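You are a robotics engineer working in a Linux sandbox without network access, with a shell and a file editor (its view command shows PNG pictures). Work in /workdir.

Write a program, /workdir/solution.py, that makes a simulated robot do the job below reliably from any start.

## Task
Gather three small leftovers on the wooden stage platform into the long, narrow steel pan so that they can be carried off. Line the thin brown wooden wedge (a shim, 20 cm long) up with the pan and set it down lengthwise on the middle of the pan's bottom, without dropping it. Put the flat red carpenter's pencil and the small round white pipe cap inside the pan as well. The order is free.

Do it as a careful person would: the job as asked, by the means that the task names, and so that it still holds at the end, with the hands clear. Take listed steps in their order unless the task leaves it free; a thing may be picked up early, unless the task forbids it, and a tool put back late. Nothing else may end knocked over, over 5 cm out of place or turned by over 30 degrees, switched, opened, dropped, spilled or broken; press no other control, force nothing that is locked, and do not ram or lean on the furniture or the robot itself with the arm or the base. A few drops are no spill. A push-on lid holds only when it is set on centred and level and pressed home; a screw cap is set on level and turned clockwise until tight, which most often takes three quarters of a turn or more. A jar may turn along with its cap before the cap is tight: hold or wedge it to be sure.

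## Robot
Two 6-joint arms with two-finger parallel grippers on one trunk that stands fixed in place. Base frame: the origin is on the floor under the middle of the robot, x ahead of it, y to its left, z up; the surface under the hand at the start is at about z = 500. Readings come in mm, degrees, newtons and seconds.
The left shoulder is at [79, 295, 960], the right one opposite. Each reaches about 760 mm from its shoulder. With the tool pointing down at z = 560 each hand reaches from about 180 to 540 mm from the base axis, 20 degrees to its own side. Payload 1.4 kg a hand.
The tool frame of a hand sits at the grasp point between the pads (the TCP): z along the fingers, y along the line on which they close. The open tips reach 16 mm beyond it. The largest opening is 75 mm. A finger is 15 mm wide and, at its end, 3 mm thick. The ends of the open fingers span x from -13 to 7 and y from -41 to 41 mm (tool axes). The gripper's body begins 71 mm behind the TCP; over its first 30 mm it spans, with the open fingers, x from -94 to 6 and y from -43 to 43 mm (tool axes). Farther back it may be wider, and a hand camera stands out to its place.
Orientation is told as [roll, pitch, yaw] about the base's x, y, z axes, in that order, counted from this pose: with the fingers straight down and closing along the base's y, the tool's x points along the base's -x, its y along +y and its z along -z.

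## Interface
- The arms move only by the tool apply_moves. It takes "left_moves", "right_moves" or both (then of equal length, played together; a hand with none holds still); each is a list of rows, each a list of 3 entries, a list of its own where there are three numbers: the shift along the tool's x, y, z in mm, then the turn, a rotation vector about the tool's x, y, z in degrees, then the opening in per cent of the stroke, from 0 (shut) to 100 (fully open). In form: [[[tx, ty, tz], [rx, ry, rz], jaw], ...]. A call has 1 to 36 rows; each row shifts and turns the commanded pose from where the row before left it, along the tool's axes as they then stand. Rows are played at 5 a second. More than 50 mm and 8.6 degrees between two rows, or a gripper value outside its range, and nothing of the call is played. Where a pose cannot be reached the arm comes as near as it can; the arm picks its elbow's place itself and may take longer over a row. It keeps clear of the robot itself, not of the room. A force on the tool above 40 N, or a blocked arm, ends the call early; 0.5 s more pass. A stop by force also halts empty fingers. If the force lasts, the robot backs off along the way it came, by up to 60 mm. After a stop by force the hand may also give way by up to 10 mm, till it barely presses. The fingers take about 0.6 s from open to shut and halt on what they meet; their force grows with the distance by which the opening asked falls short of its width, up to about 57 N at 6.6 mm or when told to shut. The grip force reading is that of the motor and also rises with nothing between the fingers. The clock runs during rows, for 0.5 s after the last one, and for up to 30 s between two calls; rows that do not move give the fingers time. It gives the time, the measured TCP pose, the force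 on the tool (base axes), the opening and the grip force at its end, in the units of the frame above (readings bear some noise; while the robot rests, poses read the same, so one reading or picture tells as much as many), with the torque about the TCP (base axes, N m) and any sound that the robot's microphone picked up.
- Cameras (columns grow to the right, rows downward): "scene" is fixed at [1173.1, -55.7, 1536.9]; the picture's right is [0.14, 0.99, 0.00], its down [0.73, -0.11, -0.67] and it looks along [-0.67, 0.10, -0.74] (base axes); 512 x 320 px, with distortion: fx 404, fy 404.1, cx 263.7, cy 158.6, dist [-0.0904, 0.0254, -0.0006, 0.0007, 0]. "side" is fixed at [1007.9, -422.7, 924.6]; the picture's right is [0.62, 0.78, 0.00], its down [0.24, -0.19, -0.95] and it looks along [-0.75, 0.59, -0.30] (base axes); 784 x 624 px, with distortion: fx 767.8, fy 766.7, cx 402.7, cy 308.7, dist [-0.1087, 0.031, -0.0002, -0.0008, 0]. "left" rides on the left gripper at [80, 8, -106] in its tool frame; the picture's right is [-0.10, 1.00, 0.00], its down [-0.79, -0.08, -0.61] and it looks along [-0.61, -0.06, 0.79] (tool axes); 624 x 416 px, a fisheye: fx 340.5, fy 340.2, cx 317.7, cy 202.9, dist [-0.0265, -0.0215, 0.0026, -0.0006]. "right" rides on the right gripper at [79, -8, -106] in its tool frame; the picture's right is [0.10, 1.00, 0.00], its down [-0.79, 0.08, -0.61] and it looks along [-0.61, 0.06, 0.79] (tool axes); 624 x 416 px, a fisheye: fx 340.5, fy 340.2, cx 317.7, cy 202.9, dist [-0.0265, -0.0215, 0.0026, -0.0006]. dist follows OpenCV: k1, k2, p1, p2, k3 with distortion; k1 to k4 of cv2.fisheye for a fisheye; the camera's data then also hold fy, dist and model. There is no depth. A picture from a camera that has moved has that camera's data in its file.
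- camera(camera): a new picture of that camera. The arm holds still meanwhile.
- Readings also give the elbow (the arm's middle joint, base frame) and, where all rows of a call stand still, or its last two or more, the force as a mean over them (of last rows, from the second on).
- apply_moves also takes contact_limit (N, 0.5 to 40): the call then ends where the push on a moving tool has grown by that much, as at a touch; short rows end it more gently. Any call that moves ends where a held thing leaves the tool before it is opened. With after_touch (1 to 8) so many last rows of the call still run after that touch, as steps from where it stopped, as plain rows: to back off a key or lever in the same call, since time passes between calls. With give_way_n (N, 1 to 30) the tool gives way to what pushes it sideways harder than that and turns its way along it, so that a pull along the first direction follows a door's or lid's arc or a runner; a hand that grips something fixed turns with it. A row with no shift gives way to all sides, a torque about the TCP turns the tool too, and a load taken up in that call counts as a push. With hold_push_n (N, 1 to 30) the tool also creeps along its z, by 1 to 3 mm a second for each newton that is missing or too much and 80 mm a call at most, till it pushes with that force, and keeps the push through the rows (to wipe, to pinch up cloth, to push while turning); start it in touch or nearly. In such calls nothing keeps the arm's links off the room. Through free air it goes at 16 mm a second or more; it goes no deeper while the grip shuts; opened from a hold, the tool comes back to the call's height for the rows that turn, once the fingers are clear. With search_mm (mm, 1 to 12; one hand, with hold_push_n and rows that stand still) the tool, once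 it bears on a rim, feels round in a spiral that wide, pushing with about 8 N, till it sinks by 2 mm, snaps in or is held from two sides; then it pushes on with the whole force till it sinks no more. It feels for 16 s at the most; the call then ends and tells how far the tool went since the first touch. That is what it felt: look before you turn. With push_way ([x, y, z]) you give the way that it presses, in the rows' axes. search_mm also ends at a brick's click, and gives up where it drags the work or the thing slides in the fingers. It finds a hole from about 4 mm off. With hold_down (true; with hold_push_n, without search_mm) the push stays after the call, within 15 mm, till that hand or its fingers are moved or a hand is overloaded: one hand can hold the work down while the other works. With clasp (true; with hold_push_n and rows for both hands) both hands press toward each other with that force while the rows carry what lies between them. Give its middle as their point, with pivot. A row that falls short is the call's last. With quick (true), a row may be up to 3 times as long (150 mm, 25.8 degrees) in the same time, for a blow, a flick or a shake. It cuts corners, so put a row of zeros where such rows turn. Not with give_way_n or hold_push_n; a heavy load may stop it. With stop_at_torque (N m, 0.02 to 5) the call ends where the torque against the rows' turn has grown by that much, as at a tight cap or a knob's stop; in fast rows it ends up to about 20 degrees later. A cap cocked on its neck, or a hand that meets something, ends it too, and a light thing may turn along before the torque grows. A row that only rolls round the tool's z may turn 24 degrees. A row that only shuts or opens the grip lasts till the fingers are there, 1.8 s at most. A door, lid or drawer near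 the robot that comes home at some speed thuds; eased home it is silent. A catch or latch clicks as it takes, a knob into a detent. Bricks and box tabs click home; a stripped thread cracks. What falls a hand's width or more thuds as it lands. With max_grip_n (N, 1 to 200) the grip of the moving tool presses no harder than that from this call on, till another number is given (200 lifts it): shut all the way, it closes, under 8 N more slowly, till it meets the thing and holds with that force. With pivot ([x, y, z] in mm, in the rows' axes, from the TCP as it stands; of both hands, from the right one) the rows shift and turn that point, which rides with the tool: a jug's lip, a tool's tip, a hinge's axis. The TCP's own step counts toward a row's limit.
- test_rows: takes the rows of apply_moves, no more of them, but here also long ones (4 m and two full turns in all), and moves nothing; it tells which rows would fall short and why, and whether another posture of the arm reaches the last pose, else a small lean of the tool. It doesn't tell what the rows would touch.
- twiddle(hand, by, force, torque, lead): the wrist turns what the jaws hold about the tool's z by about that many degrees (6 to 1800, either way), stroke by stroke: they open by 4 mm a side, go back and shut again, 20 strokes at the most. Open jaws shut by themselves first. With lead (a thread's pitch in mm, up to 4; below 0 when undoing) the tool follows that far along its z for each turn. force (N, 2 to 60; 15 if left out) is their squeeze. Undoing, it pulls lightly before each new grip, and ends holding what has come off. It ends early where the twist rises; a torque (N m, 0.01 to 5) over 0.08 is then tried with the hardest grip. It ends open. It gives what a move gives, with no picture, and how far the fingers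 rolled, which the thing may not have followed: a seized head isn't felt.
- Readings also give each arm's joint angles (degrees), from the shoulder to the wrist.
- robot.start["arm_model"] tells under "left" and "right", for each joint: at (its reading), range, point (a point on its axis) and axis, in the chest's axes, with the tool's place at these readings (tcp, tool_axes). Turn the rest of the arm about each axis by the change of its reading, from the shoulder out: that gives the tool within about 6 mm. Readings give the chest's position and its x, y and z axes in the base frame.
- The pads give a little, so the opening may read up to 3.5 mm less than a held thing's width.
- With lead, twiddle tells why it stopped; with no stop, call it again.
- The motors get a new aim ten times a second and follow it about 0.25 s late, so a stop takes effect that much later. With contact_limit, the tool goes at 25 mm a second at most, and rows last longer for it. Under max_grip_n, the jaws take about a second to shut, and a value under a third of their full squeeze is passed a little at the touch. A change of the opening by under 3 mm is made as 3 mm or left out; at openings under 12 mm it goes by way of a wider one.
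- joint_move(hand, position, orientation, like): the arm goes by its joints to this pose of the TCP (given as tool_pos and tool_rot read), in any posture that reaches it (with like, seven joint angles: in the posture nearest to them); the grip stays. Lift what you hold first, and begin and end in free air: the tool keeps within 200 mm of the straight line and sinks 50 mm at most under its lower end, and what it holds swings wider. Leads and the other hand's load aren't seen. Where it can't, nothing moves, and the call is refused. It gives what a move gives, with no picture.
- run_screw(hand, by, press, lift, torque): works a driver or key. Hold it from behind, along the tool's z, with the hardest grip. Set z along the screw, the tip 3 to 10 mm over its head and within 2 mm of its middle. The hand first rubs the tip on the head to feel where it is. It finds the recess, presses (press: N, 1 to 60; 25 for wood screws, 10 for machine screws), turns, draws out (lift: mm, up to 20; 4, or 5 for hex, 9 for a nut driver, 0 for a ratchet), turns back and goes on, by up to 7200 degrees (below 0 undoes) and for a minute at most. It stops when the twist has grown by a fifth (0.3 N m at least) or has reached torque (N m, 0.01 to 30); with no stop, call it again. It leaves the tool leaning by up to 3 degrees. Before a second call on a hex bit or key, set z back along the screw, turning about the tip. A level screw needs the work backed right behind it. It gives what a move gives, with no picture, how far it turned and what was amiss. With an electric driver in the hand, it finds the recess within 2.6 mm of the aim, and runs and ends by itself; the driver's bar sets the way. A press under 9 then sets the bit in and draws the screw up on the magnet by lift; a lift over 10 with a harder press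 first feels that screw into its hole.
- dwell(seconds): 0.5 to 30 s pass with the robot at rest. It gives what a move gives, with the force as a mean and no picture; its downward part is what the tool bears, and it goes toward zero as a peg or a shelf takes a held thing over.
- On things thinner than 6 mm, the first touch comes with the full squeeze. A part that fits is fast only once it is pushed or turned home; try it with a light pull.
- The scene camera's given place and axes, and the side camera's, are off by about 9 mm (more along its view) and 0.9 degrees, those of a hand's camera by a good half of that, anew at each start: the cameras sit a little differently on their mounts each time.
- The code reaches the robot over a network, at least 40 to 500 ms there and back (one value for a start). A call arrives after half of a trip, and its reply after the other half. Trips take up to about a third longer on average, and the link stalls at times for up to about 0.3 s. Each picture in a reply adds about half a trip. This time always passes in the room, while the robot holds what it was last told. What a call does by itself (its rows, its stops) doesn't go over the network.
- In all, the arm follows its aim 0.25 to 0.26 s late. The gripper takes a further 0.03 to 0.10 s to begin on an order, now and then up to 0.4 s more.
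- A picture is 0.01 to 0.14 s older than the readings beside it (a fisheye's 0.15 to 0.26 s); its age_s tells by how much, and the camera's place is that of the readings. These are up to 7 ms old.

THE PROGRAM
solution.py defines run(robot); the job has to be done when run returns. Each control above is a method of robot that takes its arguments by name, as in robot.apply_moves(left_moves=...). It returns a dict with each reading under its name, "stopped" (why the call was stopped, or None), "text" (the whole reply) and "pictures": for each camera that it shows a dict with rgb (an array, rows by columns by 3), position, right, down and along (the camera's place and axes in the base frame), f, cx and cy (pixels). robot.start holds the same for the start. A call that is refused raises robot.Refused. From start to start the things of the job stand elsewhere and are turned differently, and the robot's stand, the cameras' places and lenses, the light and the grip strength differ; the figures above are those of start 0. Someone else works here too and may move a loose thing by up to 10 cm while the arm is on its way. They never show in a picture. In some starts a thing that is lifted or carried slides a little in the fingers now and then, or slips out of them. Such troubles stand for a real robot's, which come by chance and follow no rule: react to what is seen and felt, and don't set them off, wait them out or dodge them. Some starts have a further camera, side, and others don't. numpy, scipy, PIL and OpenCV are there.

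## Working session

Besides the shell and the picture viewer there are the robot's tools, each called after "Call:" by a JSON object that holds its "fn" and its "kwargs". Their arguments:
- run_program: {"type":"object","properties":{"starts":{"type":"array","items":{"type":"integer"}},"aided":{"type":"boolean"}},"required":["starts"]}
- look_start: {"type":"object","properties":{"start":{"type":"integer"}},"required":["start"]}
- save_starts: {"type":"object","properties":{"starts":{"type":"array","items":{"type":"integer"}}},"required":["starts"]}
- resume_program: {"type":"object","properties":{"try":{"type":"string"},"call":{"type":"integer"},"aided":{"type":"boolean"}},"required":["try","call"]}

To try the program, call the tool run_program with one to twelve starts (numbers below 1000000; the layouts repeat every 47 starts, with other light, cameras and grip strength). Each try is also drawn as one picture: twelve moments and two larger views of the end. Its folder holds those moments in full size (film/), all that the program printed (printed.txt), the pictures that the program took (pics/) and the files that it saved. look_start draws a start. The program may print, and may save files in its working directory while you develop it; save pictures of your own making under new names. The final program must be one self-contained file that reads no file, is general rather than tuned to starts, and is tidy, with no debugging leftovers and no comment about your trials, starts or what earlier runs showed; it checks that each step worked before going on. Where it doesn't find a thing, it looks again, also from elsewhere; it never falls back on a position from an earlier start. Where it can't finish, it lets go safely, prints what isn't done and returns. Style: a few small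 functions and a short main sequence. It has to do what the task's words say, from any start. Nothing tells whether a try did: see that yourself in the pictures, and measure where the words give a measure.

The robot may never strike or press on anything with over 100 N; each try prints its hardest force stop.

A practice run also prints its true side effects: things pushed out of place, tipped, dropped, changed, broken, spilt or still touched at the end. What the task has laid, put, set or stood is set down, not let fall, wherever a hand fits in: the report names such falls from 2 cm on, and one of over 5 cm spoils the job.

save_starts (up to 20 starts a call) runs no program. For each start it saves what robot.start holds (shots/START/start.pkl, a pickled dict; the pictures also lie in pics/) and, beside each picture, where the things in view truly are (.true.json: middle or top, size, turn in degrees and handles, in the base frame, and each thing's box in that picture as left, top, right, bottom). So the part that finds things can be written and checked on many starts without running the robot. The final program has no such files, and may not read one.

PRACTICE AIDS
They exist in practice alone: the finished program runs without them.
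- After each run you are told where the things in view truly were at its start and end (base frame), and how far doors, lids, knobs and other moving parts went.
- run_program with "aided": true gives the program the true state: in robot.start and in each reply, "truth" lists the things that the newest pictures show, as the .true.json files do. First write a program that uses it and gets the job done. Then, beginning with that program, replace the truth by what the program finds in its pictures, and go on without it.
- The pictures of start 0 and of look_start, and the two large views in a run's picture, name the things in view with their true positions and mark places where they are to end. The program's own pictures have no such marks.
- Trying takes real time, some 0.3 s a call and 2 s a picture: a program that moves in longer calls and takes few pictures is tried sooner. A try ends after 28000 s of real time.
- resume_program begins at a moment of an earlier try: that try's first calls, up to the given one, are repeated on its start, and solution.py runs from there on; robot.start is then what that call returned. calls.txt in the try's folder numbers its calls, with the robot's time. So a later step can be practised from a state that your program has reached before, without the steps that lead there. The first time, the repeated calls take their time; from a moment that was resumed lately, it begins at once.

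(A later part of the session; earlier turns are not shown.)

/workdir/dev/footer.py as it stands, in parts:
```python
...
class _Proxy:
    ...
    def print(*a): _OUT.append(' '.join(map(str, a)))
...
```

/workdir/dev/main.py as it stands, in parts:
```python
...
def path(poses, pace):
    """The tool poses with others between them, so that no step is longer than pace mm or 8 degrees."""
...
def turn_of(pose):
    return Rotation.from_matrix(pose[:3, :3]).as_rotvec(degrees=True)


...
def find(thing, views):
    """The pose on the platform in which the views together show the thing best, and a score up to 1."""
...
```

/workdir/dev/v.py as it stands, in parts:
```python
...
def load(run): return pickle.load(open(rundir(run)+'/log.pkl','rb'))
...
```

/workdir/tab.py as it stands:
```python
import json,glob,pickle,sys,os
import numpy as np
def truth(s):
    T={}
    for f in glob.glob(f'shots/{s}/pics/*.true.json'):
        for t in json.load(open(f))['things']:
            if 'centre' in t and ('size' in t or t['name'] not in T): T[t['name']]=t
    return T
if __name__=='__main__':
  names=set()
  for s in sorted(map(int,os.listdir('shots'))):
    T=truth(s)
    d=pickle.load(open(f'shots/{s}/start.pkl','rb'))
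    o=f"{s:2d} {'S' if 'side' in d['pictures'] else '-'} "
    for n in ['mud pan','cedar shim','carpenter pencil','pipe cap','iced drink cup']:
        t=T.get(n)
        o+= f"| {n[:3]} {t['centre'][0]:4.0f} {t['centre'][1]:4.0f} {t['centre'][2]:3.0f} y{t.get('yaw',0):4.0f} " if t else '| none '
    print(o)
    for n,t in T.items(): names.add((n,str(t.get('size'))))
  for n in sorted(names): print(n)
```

```bash
cd /workdir; cat dev/footer.py; cat dev/l.sh; cat dev/ed.py; cat dev/v.py; cat dev/e1.py; ls runs | tail -20
```

```text
# ---- dev footer
import pickle as _pk, time as _tm, sys as _sys
np.set_printoptions(precision=1, suppress=True, linewidth=200)
_LOG = []; _S = {'truth': {}, 'n': 0, 'c': None}
_NAMES = {'pan': 'mud pan', 'shim': 'cedar shim', 'pencil': 'carpenter pencil', 'cap': 'pipe cap'}
def _note(r):
    tr = r.get('truth') or []
    for t in (tr.get('things', []) if isinstance(tr, dict) else tr):
        if 'centre' in t:
            _S['truth'][t['name']] = t
            if t['name'] == 'iced drink cup' and _S['c'] is None: _S['c'] = np.array([t['centre'][0] - 96.75, t['centre'][1] - 570, 500])
def _true(name):
    t = _S['truth'].get(_NAMES[name])
    return None if t is None or _S['c'] is None else lying(*(np.array(t['centre']) - _S['c']), t.get('yaw', 0))
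class _Proxy:
    def __init__(s, r): s.r = r; s.start = r.start; s.Refused = r.Refused; _note(r.start)
    def __getattr__(s, name):
        def call(**k):
            r = getattr(s.r, name)(**k); _S['n'] += 1; _note(r)
            if name == 'camera': _S['pic'] = r['pictures'][k['camera']]
            else: _LOG.append(('move', _S['n'], k, {a: b for a, b in r.items() if a not in ('pictures', 'truth')}))
            if r.get('stopped'): print('  STOP', _S['n'], r['stopped'])
            return r
        return call
def _wrap(owner, name, after):
    f = owner[name] if isinstance(owner, dict) else getattr(owner, name)
    def g(*a, **k):
        n = _S['n']; out = f(*a, **k); after(out, n, *a, **k); return out
    owner.__setitem__(name, g) if isinstance(owner, dict) else setattr(owner, name, g)
def _err(thing, P):
    T = _true(thing.name)
    if T is None: return ''
    if thing is PENCIL: T = T @ frame(-10 * X)
    e = inv(T) @ P
    return f'err {e[:2,3]} {(turn_of(e)[2]+90)%180-90 if thing is not CAP else 0:.1f} tz {T[2,3]:.0f}'
def _a_find(out, n, thing, views):
    P, sc = out; print(f'  [{views[-1].n}] find {thing.name} {P[:2,3]} y{turn_of(P)[2]:.0f} sc {sc:.2f} {_err(thing, P)}')
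    _LOG.append(('found', views[-1].n, thing.name, P, sc, _true(thing.name)))
def _a_refine(out, n, thing, view, E):
    P, sc = out; e = inv(E) @ P
    if _sys._getframe(2).f_code.co_name == 'follow': print(f'  [{view.n}] follow {thing.name} d {e[:2,3]} {turn_of(e)[2]:.1f} sc {sc:.2f} {_err(thing, P)}')
    _LOG.append(('find', view.n, thing.name, (E,), P, sc, _true(thing.name)))
_wrap(globals(), 'refine', _a_refine)
def _a_lower(out, n, arm, target, feel):
    e = inv(target @ inv(frame(turn=turn_of(inv(frame(turn=numbers_of(target)[5] * Z)) @ target)))) @ arm.pose()
    print(f'  [{_S["n"]}] low {"feel" if feel else ""} miss {e[:3,3]} {turn_of(inv(target) @ arm.pose())} F {arm.reading[arm.side+"_force"]}')
_wrap(Arm, 'lower', _a_lower)
def _a_done(out, n, thing, scene):
    if thing is SHIM and in_pan(SHIM, scene) and _true('shim') is not None:
        e, t = inv(scene[PAN]) @ scene[SHIM], inv(_true('pan')) @ _true('shim')
        _S['end'] = f'shim seen {e[:2,3]} {(turn_of(e)[2]+90)%180-90:.1f} true {t[:3,3]+[0,0,39]} {(turn_of(t)[2]+90)%180-90:.1f}'; print('  ' + _S['end'])
_wrap(globals(), 'is_done', _a_done)
def _a_look(view, n, arm):
    view.n = _S['n']; print(f'[{view.n}] look {arm.side} at {numbers_of(arm.pose())} st {arm.state} t {arm.reading["time_s"]}')
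    _LOG.append(('look', view.n, arm.side, dict(pic={**_S['pic'], 'rgb': cv2.imencode('.png', _S['pic']['rgb'])[1]}, pose=view.pose, mount=arm.mount, state=arm.state, cov=arm.cov, reading={a: b for a, b in arm.reading.items() if a not in ('pictures', 'truth')}, load=arm.load and (arm.load[0].name, arm.load[1]), truth={k: _true(k) for k in _NAMES})))
def _a_plan(out, n, arms, thing, scene, errand):
    if not out: return print('PLAN none', thing.name, errand.__name__)
    arm, pose, grip, spot = out; print(f'PLAN {thing.name} {errand.__name__[:3]} {arm.side} tool {numbers_of(pose@grip)} grip {grip[:3,3]} via {[np.r_[p[:2,3],turn_of(p)[2]] for p in spot]}')
def _a_travel(out, n, arm, *t, **k):
    if VERBOSE: print(f'    [{_S["n"]}] to {numbers_of(t[-1])} miss {numbers_of(arm.pose())-numbers_of(t[-1])} lag {arm.pose(np.zeros(9))[:3,3]-arm.aim[:3,3]} F {arm.reading[arm.side+"_force"]}')
def _a_jaw(out, n, arm, o):
    print(f'  [{_S["n"]}] jaw {o} -> {arm.opening()} {arm.reading[arm.side+"_gripper_force"]}N at {numbers_of(arm.pose())} F {arm.reading[arm.side+"_force"]}')
_wrap(globals(), 'find', _a_find); _wrap(globals(), 'plan', _a_plan); _wrap(Arm, 'look', _a_look); _wrap(Arm, 'travel', _a_travel); _wrap(Arm, 'set_jaw', _a_jaw)
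VERBOSE = True
if 1:
    _p = print
    def print(*a): _OUT.append(' '.join(map(str, a)))
    _OUT = []
_run = run
def run(robot):
    t = _tm.time()
    try: _run(_Proxy(robot))
    finally:
        print('END calls', _S['n'], 'real', round(_tm.time() - t), 'cpu', round(_tm.process_time()), _S.get('end'))
        open('out.txt', 'w').write('\n'.join(_OUT) + '\n'); _p('\n'.join(l[:110] for l in _OUT if not l.startswith((' ', '[', 'PLAN'))))
        _pk.dump((dict(robot.start, pictures=None), _S['c'], _LOG), open('log.pkl', 'wb'))
#!/bin/sh
# l.sh start from to [v] : compact log
d=$(ls -d /workdir/runs/*_start$1 | tail -1); [ -d "$1" ] && d=$1
awk -v a=$2 -v b=$3 -v v="$4" '{ if (match($0,/\[[0-9]+\]/)) n=substr($0,RSTART+1,RLENGTH-2)+0; if (n>=a && n<=b && (v!="" || $2!="to")) print }' $d/out.txt | sed -E 's/ st \[.*//; s/ +/ /g; s/\[ /[/g; s/\. / /g; s/ lag \[[^]]*\]//' | cut -c1-130
"""helpers to edit dev/main.py by top-level/method name"""
import re
P='/workdir/dev/main.py'
def sub(a,b,n=1):
    s=open(P).read(); assert s.count(a)>=1 and (n==0 or s.count(a)==n),(s.count(a),a); open(P,'w').write(s.replace(a,b))
def put(name,text,ind=''):
    s=open(P).read(); m=re.search(rf'^{ind}(def|class) {name}\b.*?(?=\n+^{ind and " {0,4}"}[^\s)]|\n*\Z)',s,re.S|re.M); assert m,name
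    open(P,'w').write(s[:m.start()]+text.strip('\n')+s[m.end():] if text.strip() else s[:m.start()].rstrip('\n')+s[m.end():])
def meth(name,text): put(name,text,'    ')
"""v.py run ncols scale [call numbers...] : logged looks with overlays -> /tmp/m.png"""
import sys,pickle,glob,os; sys.path[:0]=['dev','.']
from main import *; import main
TH={t.name:t for t in(PAN,SHIM,PENCIL,CAP)}
def rundir(a): return a if os.path.isdir(a) else sorted(glob.glob(f'runs/*_start{a}'))[-1]
def load(run): return pickle.load(open(rundir(run)+'/log.pkl','rb'))
def view_of(L,hide=True):
    pic=dict(L['pic']); pic['rgb']=cv2.imdecode(pic['rgb'],1); v=View(pic); v.rgb=pic['rgb']; v.pose=L['pose']
    if hide:
        side='left' if 'side' not in L else L['side']
        if L['load']:
            seen=inv(L['load'][1]@L['mount']); v.hide(carry(seen,TH[L['load'][0]].silhouette(inv(seen)[:3,3])))
        v.hide_hand(L['mount'],L['reading'][side+'_opening'])
    return v
def looks(run):
    st,c,LOG=load(run); out={}
    for e in LOG:
        if e[0]=='look': out[e[1]]=dict(e[3],side=e[2],finds=[])
        if e[0]=='find' and e[1] in out: out[e[1]]['finds'].append(e[2:])
    return out
def dots(o,v,P,col):
    for u in v.pixels(carry(inv(v.pose),P)):
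        if u[0]>0: cv2.circle(o,tuple(np.int32(u*8)),7,col,-1,cv2.LINE_AA,3)
def draw(L,n):
    v=view_of(L); o=v.rgb.copy(); m=np.uint8(np.isnan(v.log[...,0])); cv2.drawContours(o,cv2.findContours(m,0,1)[0],-1,(255,0,255),1)
    dots(o,v,PLATFORM[::2,0],(0,0,255))
    for name,a,P,sc,T in L['finds']: dots(o,v,carry(P,TH[name].outline(carry(inv(P),v.pose[None,:3,3])[0])[:,0]),(0,255,0))
    cv2.putText(o,str(n)+' '+' '.join(f'{f[0]} {f[3]:.2f}' for f in L['finds']),(4,408),0,.55,(255,255,0),1,cv2.LINE_AA); return o
def sheet(ims,nc,sc):
    ims=[cv2.resize(i,None,fx=sc,fy=sc,interpolation=cv2.INTER_AREA) for i in ims]; ims+=[0*ims[0]]*(-len(ims)%nc)
    cv2.imwrite('/tmp/m.png',np.vstack([np.hstack(ims[i:i+nc]) for i in range(0,len(ims),nc)])[...,::-1])
if __name__=='__main__':
    os.system('rm -f /tmp/m.png'); a=sys.argv[1:]; ims=[]
    if ':' in a[2]:
        for x in a[2:]:
            r,ns=x.split(':'); K=looks(r); ims+=[draw(K[n],f'{r[-6:]}/{n}') for n in (map(int,ns.split(',')) if ns else K)]
        sheet(ims,int(a[0]),float(a[1]))
import sys,pickle,time,types; sys.path[:0]=['dev','.']
from main import *; import main
from tab import truth
from multiprocessing import Pool
np.set_printoptions(precision=1,suppress=True,linewidth=200)
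NAMES={'pan':'mud pan','shim':'cedar shim','pencil':'carpenter pencil','cap':'pipe cap'}
def setup(s):
    d=pickle.load(open(f'shots/{s}/start.pkl','rb')); T=truth(s); cup=T['iced drink cup']['centre']; c=np.array([cup[0]-96.75,cup[1]-570,500])
    rb=types.SimpleNamespace(start=d); arms=[Arm(rb,h,c) for h in('right','left')]; scene={}
    for th in(PAN,SHIM,CAP,PENCIL):
        t=T[NAMES[th.name]]; scene[th]=lying(*(np.array(t['centre'])-c)[:2],0,(t['yaw']+90)%180-90)
    return arms,scene,d,c
def one(s):
    arms,scene,d,c=setup(s); o=f'{s:2d}'; t=time.time()
    for goal in(SHIM,CAP,PENCIL):
        o+=f' | {goal.name[:3]}'
        for k in range(5):
            th=goal; way=plan(arms,th,scene,stowings)
            if not way and th is CAP: th=PENCIL; way=plan(arms,th,scene,sweeps); o+=' pen:'
            if not way: o+=' FAR'; break
            arm,pose,grip,spot=way
            c0=holds([arm],th,[pose],grip[None],scene)[0].min(); n=numbers_of(pose@grip); g0=clearance(carry(pose@grip,hand_points(th.width+8)),scene,th).min()
            if th is not goal and not spot:
                C,P,S=sweeps(arms,th,grip[None],scene); i=arms.index(arm); w=C[i].argmin(); o+=f' SWEEP {scene[CAP][:2,3]}+{S[w,:2,3]} c{C[i].min():.0f} from {numbers_of(P[i,w,0]@grip)}'; scene[CAP]=S[w]@scene[CAP]; spot=free_spots(th,scene)
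            C,P=holds([arm],th,spot or goals(th,scene),grip[None],scene); scene[th]=P[0,C.argmin(),0]; g1=clearance(carry(scene[th]@grip,hand_points(th.width+8)),scene,th).min()
            o+=f' {arm.side[0].upper()}(t{-n[4]:.0f} u{(grip@frame(8*Z))[0,3]:.0f} y{n[5]:.0f}>{numbers_of(scene[th]@grip)[5]:.0f} c{c0:.0f},{C.min():.0f}'+(f' G{g0:.0f},{g1:.0f}' if min(g0,g1)<4 else '')+')'
            if not spot: break
    return o+f' {time.time()-t:.0f}'
if __name__=='__main__':
    with Pool(2) as p: print('\n'.join(p.map(one,list(map(int,sys.argv[1:])) or range(47))))
012_start19
012_start20
012_start21
012_start22
012_start23
012_start24
013_start1
013_start16
013_start4
013_start7
014_start1
014_start16
014_start4
014_start7
015_start16
015_start21
015_start22
015_start25
015_start33
015_start4
```

```bash
cd /workdir; sed -n 318,388p dev/main.py; wc -l dev/main.py; cat build.sh
```

```text
# Arms

class Arm:
    """An arm with an estimate of its six joint offsets and of the platform's corner, which each picture improves."""

    def __init__(self, robot, side, corner):
        self.robot, self.side, self.reading = robot, side, robot.start
        self.outward = 1 if side == "left" else -1
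        self.model = robot.start["arm_model"][side]
        self.aim = self.pose(np.zeros(9))
        self.mount = inv(self.aim) @ View(robot.start["pictures"][side]).pose
        self.mount_cov = np.eye(3) * 16
        self.state, self.cov = np.r_[np.zeros(6), corner], np.diag([2.] * 6 + [20, 20, 3]) ** 2
        self.jaw, self.load = STROKE, None

    def pose(self, state=None):
        state = self.state if state is None else state
        turns = np.subtract(self.reading[f"{self.side}_joint angles"], self.model["at"]) + np.insert(state[:6], 2, 0)
        pose = frame(self.reading["chest position"] - state[6:])
        for turn, axis, point in zip(turns, np.array(self.model["axis"]), np.array(self.model["point"])):
            pose = pose @ frame(point, turn * axis) @ frame(-point)
        tool = Rotation.from_matrix(np.transpose(self.model["tool_axes"]))
        return pose @ frame(self.model["tcp"], tool.as_rotvec(degrees=True))

    def opening(self):
        return self.reading[f"{self.side}_opening"]

    def room(self, tools):
        """How far each of these tool poses keeps the hand ahead of the bar across the robot's chest."""
        x, _, z = np.moveaxis(carry(tools, HAND_CORNERS) + self.state[6:], -1, 0)
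        return np.min(x - 200 + .8 * np.clip(abs(z - 810) - 45, 0, None), -1)

    def strain(self, tools):
        """A cost for each of these tool poses that grows as it nears a joint's limit or the robot's chest."""
        wrist = carry(tools, [[-44, 0, -166.7]])[..., 0, :] + self.state[6:] - [60, 300 * self.outward, 960]
        out, along = unit(wrist * [1, 1, 0]), tools[..., :3, 2]
        pitch = np.arctan2(np.sum(along * out, -1), along[..., 2]) % (2 * np.pi)
        far, high = np.sum(wrist * out, -1) - 20 - 74 * np.sin(pitch), wrist[..., 2] - 74 * np.cos(pitch)
        span, bearing = np.hypot(far, high), np.arctan2(far, high)
        upper_arm = bearing - np.arccos(np.clip((264 ** 2 + span ** 2 - 252 ** 2) / (2 * 264 * span), -1, 1))
        forearm = np.arctan2(far - 264 * np.sin(upper_arm), high - 264 * np.cos(upper_arm)) % (2 * np.pi)
        hinge = unit(np.cross(along, np.cross(Z, out)))
        roll = np.degrees(np.arccos(np.clip(-np.sum(hinge * tools[..., :3, 0], -1), -1, 1)))
        slack = [(516 - span) / 1.5, 2 * (108 - np.degrees(upper_arm)), 88 - abs(np.degrees(pitch - forearm) - 13.8),
                 118 - roll, self.room(tools) + 15]
        return sum((np.clip(15 - s, 0, None) / 4) ** 2 + (3 * s.clip(None, 0)) ** 2 for s in slack)

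    def play(self, steps, **options):
        """Plays steps of the tool and keeps track of the commanded pose, which the soft joints trail."""
        for first in range(0, len(steps), 36):
            part = steps[first:first + 36]
            rows = [[step[:3, 3].tolist(), turn_of(step).tolist(), 100 * self.jaw / STROKE] for step in part]
            self.reading = self.robot.apply_moves(**{f"{self.side}_moves": rows}, max_grip_n=GRIP_N, **options)
            trouble = self.reading["stopped"] or "out of reach" in self.reading["text"] and "the arm fell short"
            self.aim = self.pose(np.zeros(9)) if trouble or options else reduce(np.matmul, part, self.aim)
            if self.load and self.opening() < 3:
                self.load, trouble = None, "the load has slipped out"
            if trouble:
                raise Trouble(trouble)

    def travel(self, *targets, pace=35, start=None):
        """Leads the commanded pose through the targets, round the robot's chest, by about pace mm a row."""
        start = self.pose() @ inv(self.pose(np.zeros(9))) @ self.aim if start is None else start
        poses = [frame(max(-self.room(pose), 0) * X) @ pose for pose in path([start, *targets], pace)[1:]]
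        self.play([inv(a) @ b for a, b in pairwise(path([start, *poses, poses[-1]], 49))])

    def nudge(self, target, pace=8):
        """Moves by what the tool lacks to the target, so that it gets there although it trails its command."""
        self.travel(target, pace=pace, start=self.pose())

    def lower(self, target, feel):
703 dev/main.py
cat dev/main.py dev/footer.py > solution.py
```

```bash
cd /workdir; grep -n -v '^[ \[]' runs/015_start16/out.txt | cut -c1-170; grep -n STOP runs/015_start16/out.txt; echo; grep -n -v '^[ \[]' runs/015_start25/out.txt | cut -c1-170;  grep -n STOP runs/015_start25/out.txt; echo; grep -n -v '^[ \[]' runs/015_start33/out.txt | cut -c1-170;  grep -n STOP runs/015_start33/out.txt
```

```text
15:PLAN shim sto left tool [153.3 292.8  16.5   0.  -20.    2.4] grip [-42.7   0.   16.5] via []
58:PLAN none cap stowings
59:PLAN pencil swe right tool [ 54.4  90.1  15.7   0.    0.  -30.1] grip [ 0.   0.  15.7] via [array([ 60., 200.,  90.])]
101:PLAN none cap stowings
102:PLAN pencil swe right tool [ 48.2 131.5  14.5 -14.  -44.1  98.1] grip [-65.7   1.   14.5] via []
154:PLAN cap sto right tool [283.  286.1  26.9  -0.  -50.   30. ] grip [-11.1   0.   26.9] via [array([140., 240.,   0.])]
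196:PLAN cap sto left tool [134.7 245.5  29.5  -0.  -20.  -60. ] grip [-7.7  0.  29.5] via []
221:set_down: the arm fell short
258:PLAN pencil sto left tool [ 60.8 256.2  16.1   0.   -5.  -89. ] grip [-0.7  0.  16.1] via []
301:not done: []
302:END calls 230 real 784 cpu 59 shim seen [-54.3  -5.2] 1.8 true [-7.1 -0.   8. ] 0.0

15:PLAN shim sto left tool [105.3 269.1  16.1   0.   -5.   22. ] grip [-20.7   0.   16.1] via []
58:PLAN none cap stowings
59:PLAN pencil swe right tool [120.7 147.4  16.5   0.  -20.   15.4] grip [-2.7  0.  16.5] via [array([ 60., 120.,  60.])]
101:PLAN none cap stowings
102:PLAN pencil swe right tool [ 23.   67.4  13.9   0.  -50.   59.6] grip [-66.1   0.   13.9] via []
103:bring: the arm fell short
118:PLAN none cap stowings
119:PLAN pencil swe right tool [ 23.1  66.8  13.9   0.  -50.   59.6] grip [-66.1   0.   13.9] via []
120:bring: the arm fell short
135:PLAN none cap stowings
136:PLAN pencil swe right tool [ 22.9  67.3  13.9   0.  -50.   59.6] grip [-66.1   0.   13.9] via []
137:bring: the arm fell short
152:PLAN none cap stowings
153:PLAN pencil swe right tool [ 22.9  67.3  13.9   0.  -50.   59.5] grip [-66.1   0.   13.9] via []
204:PLAN cap sto left tool [284.7 278.8  26.9   0.  -50.  -10. ] grip [-16.1   0.   26.9] via [array([ 60., 240.,   0.])]
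246:PLAN cap sto left tool [ 63.1 235.   29.5   0.  -20.   -0. ] grip [-2.7  0.  29.5] via []
288:PLAN pencil sto left tool [  66.5  128.1   16.3    0.   -25.  -120.4] grip [-3.4  0.  16.3] via []
332:not done: []
333:END calls 242 real 769 cpu 78 shim seen [51.1 -0. ] 0.9 true [-3.  1.  8.] 1.0

15:PLAN shim sto left tool [206.1 264.5  14.6  -0.  -45.  -78. ] grip [-45.7   0.   14.6] via [array([140., 240., 150.])]
25:bring: the shim is not where it was
40:PLAN shim sto left tool [205.9 265.1  14.6  -0.  -45.  -77.9] grip [-45.7   0.   14.6] via [array([140., 240., 150.])]
46:bring: the hand is held up
61:PLAN none shim stowings
62:bring: the shim is out of reach
75:PLAN none shim stowings
76:bring: the shim is out of reach
89:PLAN none cap stowings
90:PLAN pencil swe right tool [ 72.6 160.6  15.7   0.    0.  -17.1] grip [ 0.   0.  15.7] via [array([ 60., 120.,  60.])]
131:PLAN none cap stowings
132:PLAN pencil swe right tool [ 26.4  67.3  13.9   0.  -50.   59.9] grip [-66.1   0.   13.9] via []
133:bring: the arm fell short
147:PLAN none cap stowings
148:PLAN pencil swe right tool [ 26.4  68.1  14.6   0.  -45.   59.8] grip [-65.7   0.   14.6] via []
200:PLAN cap sto left tool [277.4 283.8  26.9  -0.  -50.  -10. ] grip [-16.1   0.   26.9] via [array([ 60., 240.,   0.])]
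242:PLAN cap sto left tool [ 61.3 229.6  29.5   0.  -20.    0. ] grip [-7.7  0.  29.5] via []
284:PLAN pencil sto right tool [ 64.  128.9  15.7   0.    0.   58.1] grip [ 0.   0.  15.7] via [array([ 60., 160.,  90.])]
325:PLAN pencil sto left tool [ 54.9 162.8  16.5   0.  -20.  -90.2] grip [-2.7  0.  16.5] via []
367:not done: ['shim']
368:END calls 272 real 903 cpu 84 None
```

```bash
cd /workdir; sh dev/l.sh 16 138 185 v; python - <<'E'
import sys; sys.path[:0]=['dev','.']
from v import *
for r in ('16','25','33'):
    st,c,LOG=load(r)
    for e in LOG:
        if e[0]=='move' and 'out of reach' in e[3]['text']:
            t=e[3]['text']; i=t.find('out of reach'); print(r,e[1],len(list(e[2].values())[0]),t[max(0,i-200):i+300].replace('\n',' | ')); print({k:v for k,v in e[3].items() if 'joint' in k})
E
```

```text
 [138] low feel miss [7 -3.3 -3.2] [0.2 -1 -0.5] F [-0.9, -0.4, 6.0]
 [139] jaw 59.8 -> 59.8 0.1N at [139.9 235.9 20.8 -0.8 -51 60.8] F [-0.6, -0.2, 3.0]
 [140] to [139.9 235.9 135 -0.8 -51 60.8] miss [-7 -9.1 -12.1 0.6 0.9 -0.8] F [1.1, 0.8, -4.1]
 [141] to [-14.4 -69.9 349 0 0 0 ] miss [-17.3 -1.7 -13.5 2.2 3.8 1.4] F [0.8, 2.1, -2.4]
 [142] to [45 130 340 0 8 0.] miss [8.5 -12.3 -2.5 -1.2 -0.3 -0.1] F [-7.2, -4.2, 0.3]
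[143] look right at [56.2 116.7 339.2 -1.4 7.1 -0.7]
 [144] to [-14.4 -70 349.1 0 0 0 ] miss [-13.2 7.2 -10.9 -0.1 1.4 -0.5] F [2.7, -0.2, 0.4]
 [145] to [120 390 340 0 12 -90.] miss [-13 -13.7 -13.9 -0.7 -4.1 -0.2] F [-5.6, 3.9, 0.0]
[146] look left at [109.9 380 327.7 -0.1 8.4 -89.8]
 [147] to [50 400 340 0 9 0.] miss [-0.9 5.1 -8.7 1.7 0.2 -0.5] F [3.5, -2.0, -0.9]
[148] look left at [47 401.1 331.2 0.9 9.6 -0.9]
 [149] to [-43.6 609.6 350.5 0 0 0 ] miss [5.9 10.2 7.9 2.9 -0.7 -0 ] F [3.8, -0.6, -0.5]
 [148] find pan [120 396.] y1 sc 0.43 err [-4.2 -3 ] 1.0 tz 39
 [148] find shim [122.5 397.5] y0 sc 0.86 err [1.8 1.5] -1.0 tz 8
 [148] find cap [140 237.5] y0 sc 0.76 err [0.2 -0.5] 0.0 tz 18
 [148] find pencil [60 252.5] y90 sc 0.64 err [1.5 1.9] -1.0 tz 4
 shim seen [5.2 2.2] 1.2 true [-5 -3 8.] 1.0
PLAN cap sto left tool [134.7 245.5 29.5 -0 -20 -60 ] grip [-7.7 0 29.5] via []
 [150] to [93.4 317.1 139.5 -0 -20 -60 ] miss [-29.4 -13.8 0.8 -3.3 -2.7 0.8] F [-1.5, 1.5, 3.4]
[151] look left at [63.5 311.3 140.7 -2.6 -22 -58.9]
 [151] follow cap d [-1.2 0.4] -0.0 sc 0.61 err [3.3 -0.8] 0.0 tz 18
 [152] to [134.5 246.8 109.5 -0 -20 -60 ] miss [-2.1 -0.6 -10 -0.2 -0.5 -0.2] F [-1.3, 1.6, 1.1]
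 [153] to [134.5 246.8 87.5 -0 -20 -60 ] miss [-1.3 -0.1 -0.6 -0 -0.2 -0.2] F [-3.6, 2.3, 3.3]
 [154] to [134.5 246.8 69.5 -0 -20 -60 ] miss [-1.2 0.8 0.7 0.1 0.3 -0.1] F [-3.8, 3.1, 3.6]
 [154] low miss [-1.3 -0.6 0.7] [-0 0.3 0.1] F [-3.8, 3.1, 3.6]
[155] look left at [129.5 247.5 68.8 -0.1 -19.2 -60.3]
 [155] follow cap d [2.5 0.5] 0.0 sc 0.55 err [0.8 -0.9] 0.0 tz 18
 [156] to [136.1 244.9 61.5 0 -20 -60 ] miss [0.3 -2 0.8 0.2 0 -0.1] F [-2.1, 1.5, 2.6]
 [157] to [136.1 244.9 47.5 0 -20 -60 ] miss [-1.7 0.7 -0 0.1 0.2 0.1] F [-2.5, 2.3, 3.3]
 [158] to [136.1 244.9 29.5 0 -20 -60 ] miss [-1 1.5 -0.8 -0.2 0.2 0.2] F [-4.9, 3.1, 4.2]
 [158] low miss [-1.8 -0.1 -0.8] [0.1 0.2 -0.2] F [-4.9, 3.1, 4.2]
 [159] jaw 0 -> 50.8 22.9N at [137.1 244 28.8 -0.1 -20.4 -59.9] F [-2.3, 1.3, 2.7]
 [160] to [137.1 244 135 -0.1 -20.4 -59.9] miss [-1.1 0.2 -15.7 -0 0.4 -0.2] F [4.5, -2.9, -4.0]
 [161] to [198.5 388 153.5 0 -20 69.3] miss [3.7 -0.5 -4.6 -0.3 -1 -1 ] F [-3.7, 1.2, 2.2]
[162] look left at [203.5 383.9 150.5 -1.1 -19.6 69 ]
 [162] follow pan d [1 4.7] 0.4 sc 0.62 err [-2.1 -6.8] -0.4 tz 39
 [163] to [199.6 393.2 123.5 0 -20 69.6] miss [-3.2 -1.2 -1.5 -0.5 0 -0.3] F [-1.3, 0.2, 2.0]
 [164] to [199.6 393.2 104.5 0 -20 69.6] miss [-2.9 1.5 -1 0.4 0 -0.3] F [-4.1, 2.2, 2.0]
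 [165] to [199.6 393.2 86.5 0 -20 69.6] miss [-1.3 0.9 -0.2 0.2 0 -0.3] F [-4.9, 2.1, 3.1]
 [166] to [199.6 393.2 70.5 0 -20 69.6] miss [1.3 -0.2 0.9 0.1 0 -0.2] F [-2.2, 0.0, 1.8]
 [167] to [199.6 393.2 56.5 0 -20 69.6] miss [-0.3 0.1 1 -0.6 0.1 0.6] F [-3.1, 2.0, 1.9]
 [168] to [199.6 393.2 47.5 0 -20 69.6] miss [-4.7 2.3 -8.3 1 -0 -0.1] F [6.7, -4.5, -4.5]
set_down: the arm fell short
 [170] to [219.3 387.3 135 -3.8 -19.8 71.3] miss [-2.4 -0.6 -16.6 2.3 -0.2 -0.9] F [-10.1, 5.1, 5.2]
 [171] to [-45.5 607.7 352.5 0 0 0 ] miss [6.9 -4.8 10.4 4 4.1 0.5] F [-0.1, -2.6, -3.2]
 [172] to [45 130 340 0 8 0.] miss [6.3 -10 2.9 -0.8 -0.7 0.2] F [-4.9, -2.3, 0.3]
[173] look right at [51.5 119.7 342.4 -0.9 7.3 0.2]
 [174] to [-14.4 -70 349.1 0 0 0 ] miss [-15.5 6.4 -13.1 0 1.8 -0.3] F [3.1, -1.0, -0.4]
 [175] to [120 390 340 0 12 -90.] miss [-12.2 -9.8 -27.5 -4.7 -1.9 -0.4] F [-3.6, 3.7, 0.4]
[176] look left at [113.1 383.7 313.8 -3.6 10.8 -90.2]
 [177] to [50 400 340 0 9 0.] miss [0.8 3.9 -14.6 3.1 3.3 0.2] F [3.5, -2.3, -1.6]
[178] look left at [48.1 401.7 325.5 2.6 12.8 -0.3]
 [179] to [-45.4 607.9 352.8 0 0 0 ] miss [3.8 6.8 13.5 4.4 3 0.5] F [3.7, -0.7, -0.8]
 [178] find pan [116 416.] y7 sc 0.42 err [-5.9 -4.2] -1.0 tz 39
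 [180] to [192.7 422.4 153.5 -0 -20 77.9] miss [-29.1 -3.5 -26.4 3.2 2 -1.1] F [-1.3, 0.7, 1.6]
[181] look left at [166.6 417 124 2.5 -17.1 77.8]
 [181] follow pan d [-1.4 -4 ] 1.0 sc 0.63 err [0.5 -2.2] 0.9 tz 39
 [182] to [191.7 419.8 123.5 -0 -20 78.9] miss [-13.9 5.4 -19.6 3.6 -0.6 -1.4] F [-0.9, -0.8, 1.0]
 [183] to [191.7 419.8 86.5 -0 -20 78.9] miss [-2.6 0.5 1.8 0 -0.1 -0.1] F [-1.9, 0.3, 2.4]
 [184] to [191.7 419.8 70.5 -0 -20 78.9] miss [-2.3 1.2 -0.3 0.1 -0.1 -0.1] F [-3.3, 1.2, 2.2]
 [185] to [191.7 419.8 56.5 -0 -20 78.9] miss [-2.2 1.2 -1.2 0.4 -0.1 -0.1] F [-5.1, 1.4, 3.1]
16 169 10  0.57, 3.41] | left_ft_torque: [0.01, -0.02, 0.05] | left_opening: 50.8 | left_gripper_force: 22.7 | left_joint angles: [23.0, 109.7, 0.0, 16.4, 56.2, 110.9, 91.8] | left_elbow: [307.0, 195.1, 871.1] | left hand out of reach, approached as far as the arm can: row 10 (row 10: the arm is stretched; short by 0.0 mm and 0.0 degrees) | right_tool_pos: [272.2, -330.3, 835.3] | right_tool_rot: [0.8, 0.1, -3.5] | right_force: [1.2, -0.1, -0.1] | right_mean force: [1.49, 0.02, -0.53] | right_ft_torque: [-0.03, 0.05, -0.05] | ri
{'left_joint angles': [23.0, 109.7, 0.0, 16.4, 56.2, 110.9, 91.8], 'right_joint angles': [-7.9, 7.3, 0.0, 131.9, 41.0, 89.2, -4.4], "left joints allow a turn about the tool's z of": [0.0, 0.0]}
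25 77 15 2, 1.3] | right_ft_torque: [-0.05, 0.0, -0.06] | right_opening: 35.4 | right_gripper_force: 0.1 | right_joint angles: [-0.1, 8.9, 0.0, 150.0, 6.2, 84.1, -21.1] | right_elbow: [120.9, -300.1, 1220.9] | right hand out of reach, approached as far as the arm can: row 6 (row 6: the arm would meet the robot's body; short by 17.0 mm and 5.0 degrees) | right joints allow a turn about the tool's z of: [0.0, -100.0] | chest position: [-0.0, 0.1, 960.1] | chest axes: [[1.0, 0.0, 0.0], [0.0, 1.0, 0.0], [0.0, 0.0, 1.0]]
{'left_joint angles': [-7.9, 8.2, 0.0, 134.2, 36.6, 89.0, -4.7], 'right_joint angles': [-0.1, 8.9, 0.0, 150.0, 6.2, 84.1, -21.1], "right joints allow a turn about the tool's z of": [0.0, -100.0]}
25 87 15 5, 4.3] | right_ft_torque: [-0.23, 0.25, -0.12] | right_opening: 34.3 | right_gripper_force: 0.1 | right_joint angles: [1.0, 8.3, 0.0, 150.5, 6.2, 83.5, -21.6] | right_elbow: [118.0, -299.0, 1221.1] | right hand out of reach, approached as far as the arm can: row 6 (row 6: the arm would meet the robot's body; short by 10.0 mm and 3.0 degrees) | right joints allow a turn about the tool's z of: [0.0, -100.0] | chest position: [-0.0, 0.1, 960.1] | chest axes: [[1.0, 0.0, 0.0], [0.0, 1.0, 0.0], [0.0, 0.0, 1.0]]
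{'left_joint angles': [-7.6, 7.5, 0.0, 134.6, 37.1, 88.9, -4.4], 'right_joint angles': [1.0, 8.3, 0.0, 150.5, 6.2, 83.5, -21.6], "right joints allow a turn about the tool's z of": [0.0, -100.0]}
25 97 16 .2, -0.6] | right_ft_torque: [0.03, 0.05, 0.04] | right_opening: 36.0 | right_gripper_force: 0.0 | right_joint angles: [1.0, 7.3, 0.0, 150.8, 7.5, 83.7, -21.4] | right_elbow: [113.0, -299.0, 1222.1] | right hand out of reach, approached as far as the arm can: row 6 (row 6: the arm would meet the robot's body; short by 4.0 mm and 1.0 degrees) | right joints allow a turn about the tool's z of: [0.0, -100.0] | chest position: [-0.0, 0.1, 960.1] | chest axes: [[1.0, 0.0, 0.0], [0.0, 1.0, 0.0], [0.0, 0.0, 1.0]]
{'left_joint angles': [-7.5, 7.5, 0.0, 134.0, 37.2, 89.1, -4.3], 'right_joint angles': [1.0, 7.3, 0.0, 150.8, 7.5, 83.7, -21.4], "right joints allow a turn about the tool's z of": [0.0, -100.0]}
33 90 15 8, -1.4] | right_ft_torque: [0.02, 0.07, 0.08] | right_opening: 35.0 | right_gripper_force: 0.1 | right_joint angles: [-4.4, 9.1, 0.0, 149.7, 6.9, 85.4, -19.9] | right_elbow: [121.1, -305.0, 1221.1] | right hand out of reach, approached as far as the arm can: row 5 (row 5: the arm would meet the robot's body; short by 18.0 mm and 5.0 degrees) | right joints allow a turn about the tool's z of: [0.0, -100.0] | chest position: [-0.0, -0.0, 959.9] | chest axes: [[1.0, 0.0, 0.0], [0.0, 1.0, 0.0], [0.0, 0.0, 1.0]]
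{'left_joint angles': [-4.1, 2.5, 0.0, 134.6, 38.8, 91.2, -0.3], 'right_joint angles': [-4.4, 9.1, 0.0, 149.7, 6.9, 85.4, -19.9], "right joints allow a turn about the tool's z of": [0.0, -100.0]}
```

```bash
cd /workdir; sh dev/l.sh 33 8 48 v
```

```text
 [8] to [50 400 340 0 9 0.] miss [-2.3 -4.5 -5.9 -0.4 -0.4 -0.4] F [4.3, -2.6, -0.5]
[9] look left at [48 395.5 333.5 -1.3 8.9 -1 ]
 [10] to [-59.2 562.8 350.8 0 0 0 ] miss [-12.1 -17 -7 -1.2 -0.3 -0.3] F [5.0, -0.8, -0.1]
 [9] find pan [180 400.] y-1 sc 0.59 err [-3.2 0 ] -1.0 tz 39
 [9] find shim [215 220.] y102 sc 0.78 err [0.6 -1.9] 0.0 tz 4
 [9] find cap [320 245.] y0 sc 0.78 err [2 0.6] 0.0 tz 18
 [9] find pencil [72.5 160 ] y162 sc 0.61 err [2.3 -1.3] -1.0 tz 4
PLAN shim sto left tool [206.1 264.5 14.6 -0 -45 -78 ] grip [-45.7 0 14.6] via [array([140., 240., 150.])]
 [11] to [180.6 384.6 124.6 -0 -45 -78 ] miss [30.5 28.5 12.2 4.7 1 -2.7] F [-5.3, -0.7, 2.9]
[12] look left at [208.6 420.5 134.5 4.7 -43.4 -80 ]
 [12] follow shim d [6 -0.] 0.0 sc 0.52 err [6.9 -1.4] 0.1 tz 4
 [13] to [207.3 258.6 94.6 0 -45 -77.9] miss [17 5.4 1.9 1.6 0.5 -1.7] F [-6.9, 1.1, 3.5]
 [14] to [207.3 258.6 86.6 0 -45 -77.9] miss [-7.1 2.1 -11.2 -1.9 1.1 1.5] F [-1.1, 0.6, -0.5]
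 [15] to [207.3 258.6 54.6 0 -45 -77.9] miss [5.8 -1.7 9.3 1.2 -0.3 -0.5] F [-6.7, 2.7, 3.8]
 [15] low miss [2.9 5.3 9.3] [-0.8 -0.3 0.4] F [-6.7, 2.7, 3.8]
[16] look left at [205 258.7 53.3 0.8 -44.4 -78.7]
 [16] follow shim d [0 0.] -0.0 sc 0.00 err [6.9 -1.4] 0.1 tz 4
bring: the shim is not where it was
 [17] to [205 258.7 135 0.8 -44.4 -78.7] miss [-1.1 2.5 -6.3 -0.5 0.3 0.5] F [5.4, -2.1, -2.8]
 [18] to [-61.6 560 351.7 0 0 0 ] miss [-27.2 -24.5 -2.5 -4 3.4 -1.4] F [2.9, 0.1, -0.1]
 [19] to [55 90 340 0 8 0.] miss [1.5 -3 3.7 0.2 -0.8 0.3] F [-6.2, -3.2, -0.5]
[20] look right at [55.8 88 344.3 0.5 7.3 0.4]
 [21] to [-73.5 -127 350.2 0 0 0 ] miss [-1.4 -0 -0.4 0.1 0.3 -0.1] F [3.5, 0.6, -0.3]
 [22] to [130 350 340 0 12 -90.] miss [24.8 30.1 6.5 -1.6 3 0.1] F [-12.1, 6.6, -1.0]
[23] look left at [157.5 379.6 356.3 0 13.9 -88.2]
 [24] to [60 360 340 0 9 0.] miss [0.4 -5.3 -8 -0.6 -1 -0.7] F [5.5, -3.1, -0.1]
[25] look left at [59.3 352.1 332 -1.3 8.3 -1.3]
 [26] to [-64.4 559.3 352.1 0 0 0 ] miss [-16.1 -20.3 -7.4 -1.3 -0.3 -0.5] F [3.8, -0.7, -0.5]
 [25] find pan [180 400.] y-1 sc 0.59 err [-3.2 0 ] -1.0 tz 39
 [25] find shim [215 220.] y102 sc 0.78 err [0.6 -1.9] 0.0 tz 4
 [25] find cap [320 247.5] y0 sc 0.80 err [0.1 -0.9] 0.0 tz 18
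 [25] find pencil [72.5 160 ] y162 sc 0.61 err [2.3 -1.3] -1.0 tz 4
PLAN shim sto left tool [205.9 265.1 14.6 -0 -45 -77.9] grip [-45.7 0 14.6] via [array([140., 240., 150.])]
 [27] to [180.1 385.1 124.6 -0 -45 -77.9] miss [32.1 33.8 11.3 5.8 1.1 -3.2] F [-5.9, -0.2, 3.2]
[28] look left at [209.2 424 134.1 5 -43.5 -80 ]
 [28] follow shim d [5.6 -0.1] 0.1 sc 0.52 err [5.9 -1.4] 0.2 tz 4
 [29] to [206.9 259.5 94.6 -0 -45 -77.8] miss [19.1 3.8 3.5 1.6 0.7 -1.8] F [-6.9, 2.8, 4.1]
 [30] to [206.9 259.5 86.6 -0 -45 -77.8] miss [-11.6 5.4 -17.4 -2.6 1.5 2.1] F [4.8, -1.2, -4.9]
bring: the hand is held up
 [31] to [195.3 264.9 135 -2.6 -43.5 -75.7] miss [-2.7 2 -6.8 -0.5 0.2 0.4] F [5.5, -1.5, -3.2]
 [32] to [-64.3 559.7 352.6 0 0 0 ] miss [-24.8 -25.6 2.6 -3.4 2.7 -1.2] F [2.9, 1.1, 0.2]
 [33] to [45 170 320 0 8 0.] miss [3.2 -2.1 2.7 0.3 -0.7 -0 ] F [-7.0, -3.8, 1.0]
[34] look right at [49.3 167.2 321 0.1 7.2 -0 ]
 [35] to [-74.4 -124.8 350.2 0 0 0 ] miss [-5.2 1.4 2.5 -0.1 0.4 -0.4] F [2.0, 0.7, -0.4]
 [36] to [120 430 320 0 12 -90.] miss [14.3 25.4 8.7 -1.7 1.7 0.4] F [-5.4, 2.0, -0.3]
[37] look left at [138.4 454.8 331.2 -0.6 13.5 -89.2]
 [38] to [50 440 320 0 9 0.] miss [-1.5 -5.9 -5.8 -0.8 -0.5 -0.8] F [5.5, -2.2, -0.4]
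[39] look left at [48.2 430.7 313 -1.3 8.7 -1.3]
 [40] to [-64.2 560.3 353.2 0 0 0 ] miss [-8 -17 -2.9 -0.7 0.1 -0.2] F [3.6, -0.6, -0.8]
 [39] find pan [176 400.] y-1 sc 0.66 err [0.8 0 ] -1.0 tz 39
 [39] find shim [200 155.] y102 sc 0.76 err [1 0.] 0.0 tz 4
 [39] find cap [320 247.5] y0 sc 0.77 err [0.1 -0.9] 0.0 tz 18
 [39] find pencil [72.5 160 ] y162 sc 0.61 err [2.3 -1.3] -1.0 tz 4
PLAN none shim stowings
bring: the shim is out of reach
 [41] to [45 130 340 0 8 0.] miss [2.6 -5.1 6.5 0.5 -1 0 ] F [-7.0, -4.5, -0.3]
[42] look right at [46.9 125.8 346.9 0.6 7 0 ]
 [43] to [-74.6 -124.3 350.1 0 0 0 ] miss [-5.8 -0.4 -0.6 -0.1 0.4 -0.1] F [1.3, -0.2, -0.8]
 [44] to [120 390 340 0 12 -90.] miss [15.5 22.5 1.9 -1.7 1.4 0.3] F [-5.6, 4.0, -0.1]
[45] look left at [136.7 415.3 344.5 -1.4 13.7 -89.2]
 [46] to [50 400 340 0 9 0.] miss [-1.6 -5.4 -5.9 -0.8 -0.9 -0.9] F [5.0, -1.1, -0.8]
[47] look left at [47.1 392 332.6 -1.1 8.4 -1.4]
 [48] to [-64.2 559.9 353.1 0 0 0 ] miss [-12.3 -15.7 -6 -1.1 -0.3 -0.6] F [4.2, 0.2, -0.7]
 [47] find pan [180 400.] y-1 sc 0.64 err [-3.2 0 ] -1.0 tz 39
 [47] find shim [200 155.] y102 sc 0.78 err [1 0.] 0.0 tz 4
 [47] find cap [320 247.5] y0 sc 0.77 err [0.1 -0.9] 0.0 tz 18
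 [47] find pencil [72.5 160 ] y162 sc 0.62 err [2.3 -1.3] -1.0 tz 4
PLAN none shim stowings
bring: the shim is out of reach
```

```bash
cd /workdir; python - <<'E'
import sys,glob; sys.path[:0]=['dev','.']
from v import *
np.set_printoptions(precision=1,suppress=True,linewidth=200)
st,c,LOG=load('16')
print(st['arm_model']['left']['range'])
for e in LOG:
    if e[0]=='move' and 165<=e[1]<=170:
        r=e[3]; print(e[1],r['left_tool_pos'],r['left_tool_rot'],r['left_joint angles'],r['left_force'],r['time_s'])
        if e[1]==169: print(r['text'][:500])
# moved things
for d in sorted(glob.glob('runs/01[0-5]_start*')):
    try: st,c,LOG=pickle.load(open(d+'/log.pkl','rb'))
    except Exception as x: print(d,'no log'); continue
    prev=None; closed=False
    for e in LOG:
        if e[0]=='move':
            k=e[2]; rows=k.get('left_moves') or k.get('right_moves')
            if rows and rows[-1][2]==0: closed=True
        if e[0]=='look':
            T=e[3]['truth']
            if prev and not closed:
                for n in T:
                    if T[n] is not None and prev[n] is not None and norm(T[n][:2,3]-prev[n][:2,3])>8: print(d,e[1],n,prev[n][:2,3],T[n][:2,3],round(norm(T[n][:2,3]-prev[n][:2,3])),round(turn_of(inv(prev[n])@T[n])[2]))
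            prev=T; closed=False
E
ls runs | wc -l
```

```text
[[-148.0, 173.0], [-88.0, 118.0], [0.0, 0.0], [2.0, 175.0], [-88.0, 88.0], [2.0, 178.0], [-118.0, 118.0]]
165 [502.0, 130.4, 579.1] [6.0, -20.9, 66.1] [23.2, 90.8, 0.0, 44.8, 50.4, 110.9, 91.4] [-4.9, 2.1, 3.1] 330.6
166 [504.9, 129.3, 564.5] [5.7, -20.9, 66.2] [23.2, 95.0, 0.0, 39.4, 51.5, 110.9, 91.5] [-2.2, 0.0, 1.8] 331.9
167 [503.4, 129.8, 550.6] [5.0, -20.9, 66.9] [23.2, 96.8, 0.0, 39.1, 49.5, 110.8, 92.0] [-3.1, 2.0, 1.9] 333.2
168 [497.9, 132.5, 532.9] [6.7, -21.0, 66.2] [23.2, 102.9, 0.0, 30.5, 53.5, 110.9, 91.9] [6.7, -4.5, -4.5] 334.6
169 [521.5, 123.7, 530.3] [1.7, -21.0, 68.0] [23.0, 109.7, 0.0, 16.4, 56.2, 110.9, 91.8] [-0.1, -0.4, 9.7] 337.3
time_s: 337.3
left_tool_pos: [521.5, 123.7, 530.3]
left_tool_rot: [1.7, -21.0, 68.0]
left_force: [-0.1, -0.4, 9.7]
left_mean force: [-2.67, 0.57, 3.41]
left_ft_torque: [0.01, -0.02, 0.05]
left_opening: 50.8
left_gripper_force: 22.7
left_joint angles: [23.0, 109.7, 0.0, 16.4, 56.2, 110.9, 91.8]
left_elbow: [307.0, 195.1, 871.1]
left hand out of reach, approached as far as the arm can: row 10 (row 10: the arm is stretched; short by 0.0 mm and 0.0 degrees)
right_tool_pos: [272.2, -330.3, 835.3]
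rig
170 [521.6, 122.1, 611.4] [4.0, -21.0, 67.2] [23.2, 89.1, 0.0, 40.2, 55.2, 111.0, 91.9] [-10.1, 5.1, 5.2] 339.2
runs/010_start10 9 shim [ 93.5 243. ] [139.5 268. ] 52 -1
runs/010_start6 17 shim [230.5 248. ] [145.5 277. ] 90 -1
runs/011_start0 no log
runs/013_start1 15 shim [220.8 264. ] [146.8 217. ] 88 0
runs/014_start16 116 pencil [63.8 83. ] [99.8 46. ] 52 -2
runs/014_start4 109 pencil [29.8 76. ] [ 65.8 149. ] 81 0
runs/015_start33 34 shim [216.8 221. ] [199.8 156. ] 67 0
runs/015_start4 113 pencil [29.8 76. ] [79.8 84. ] 51 0
44
```

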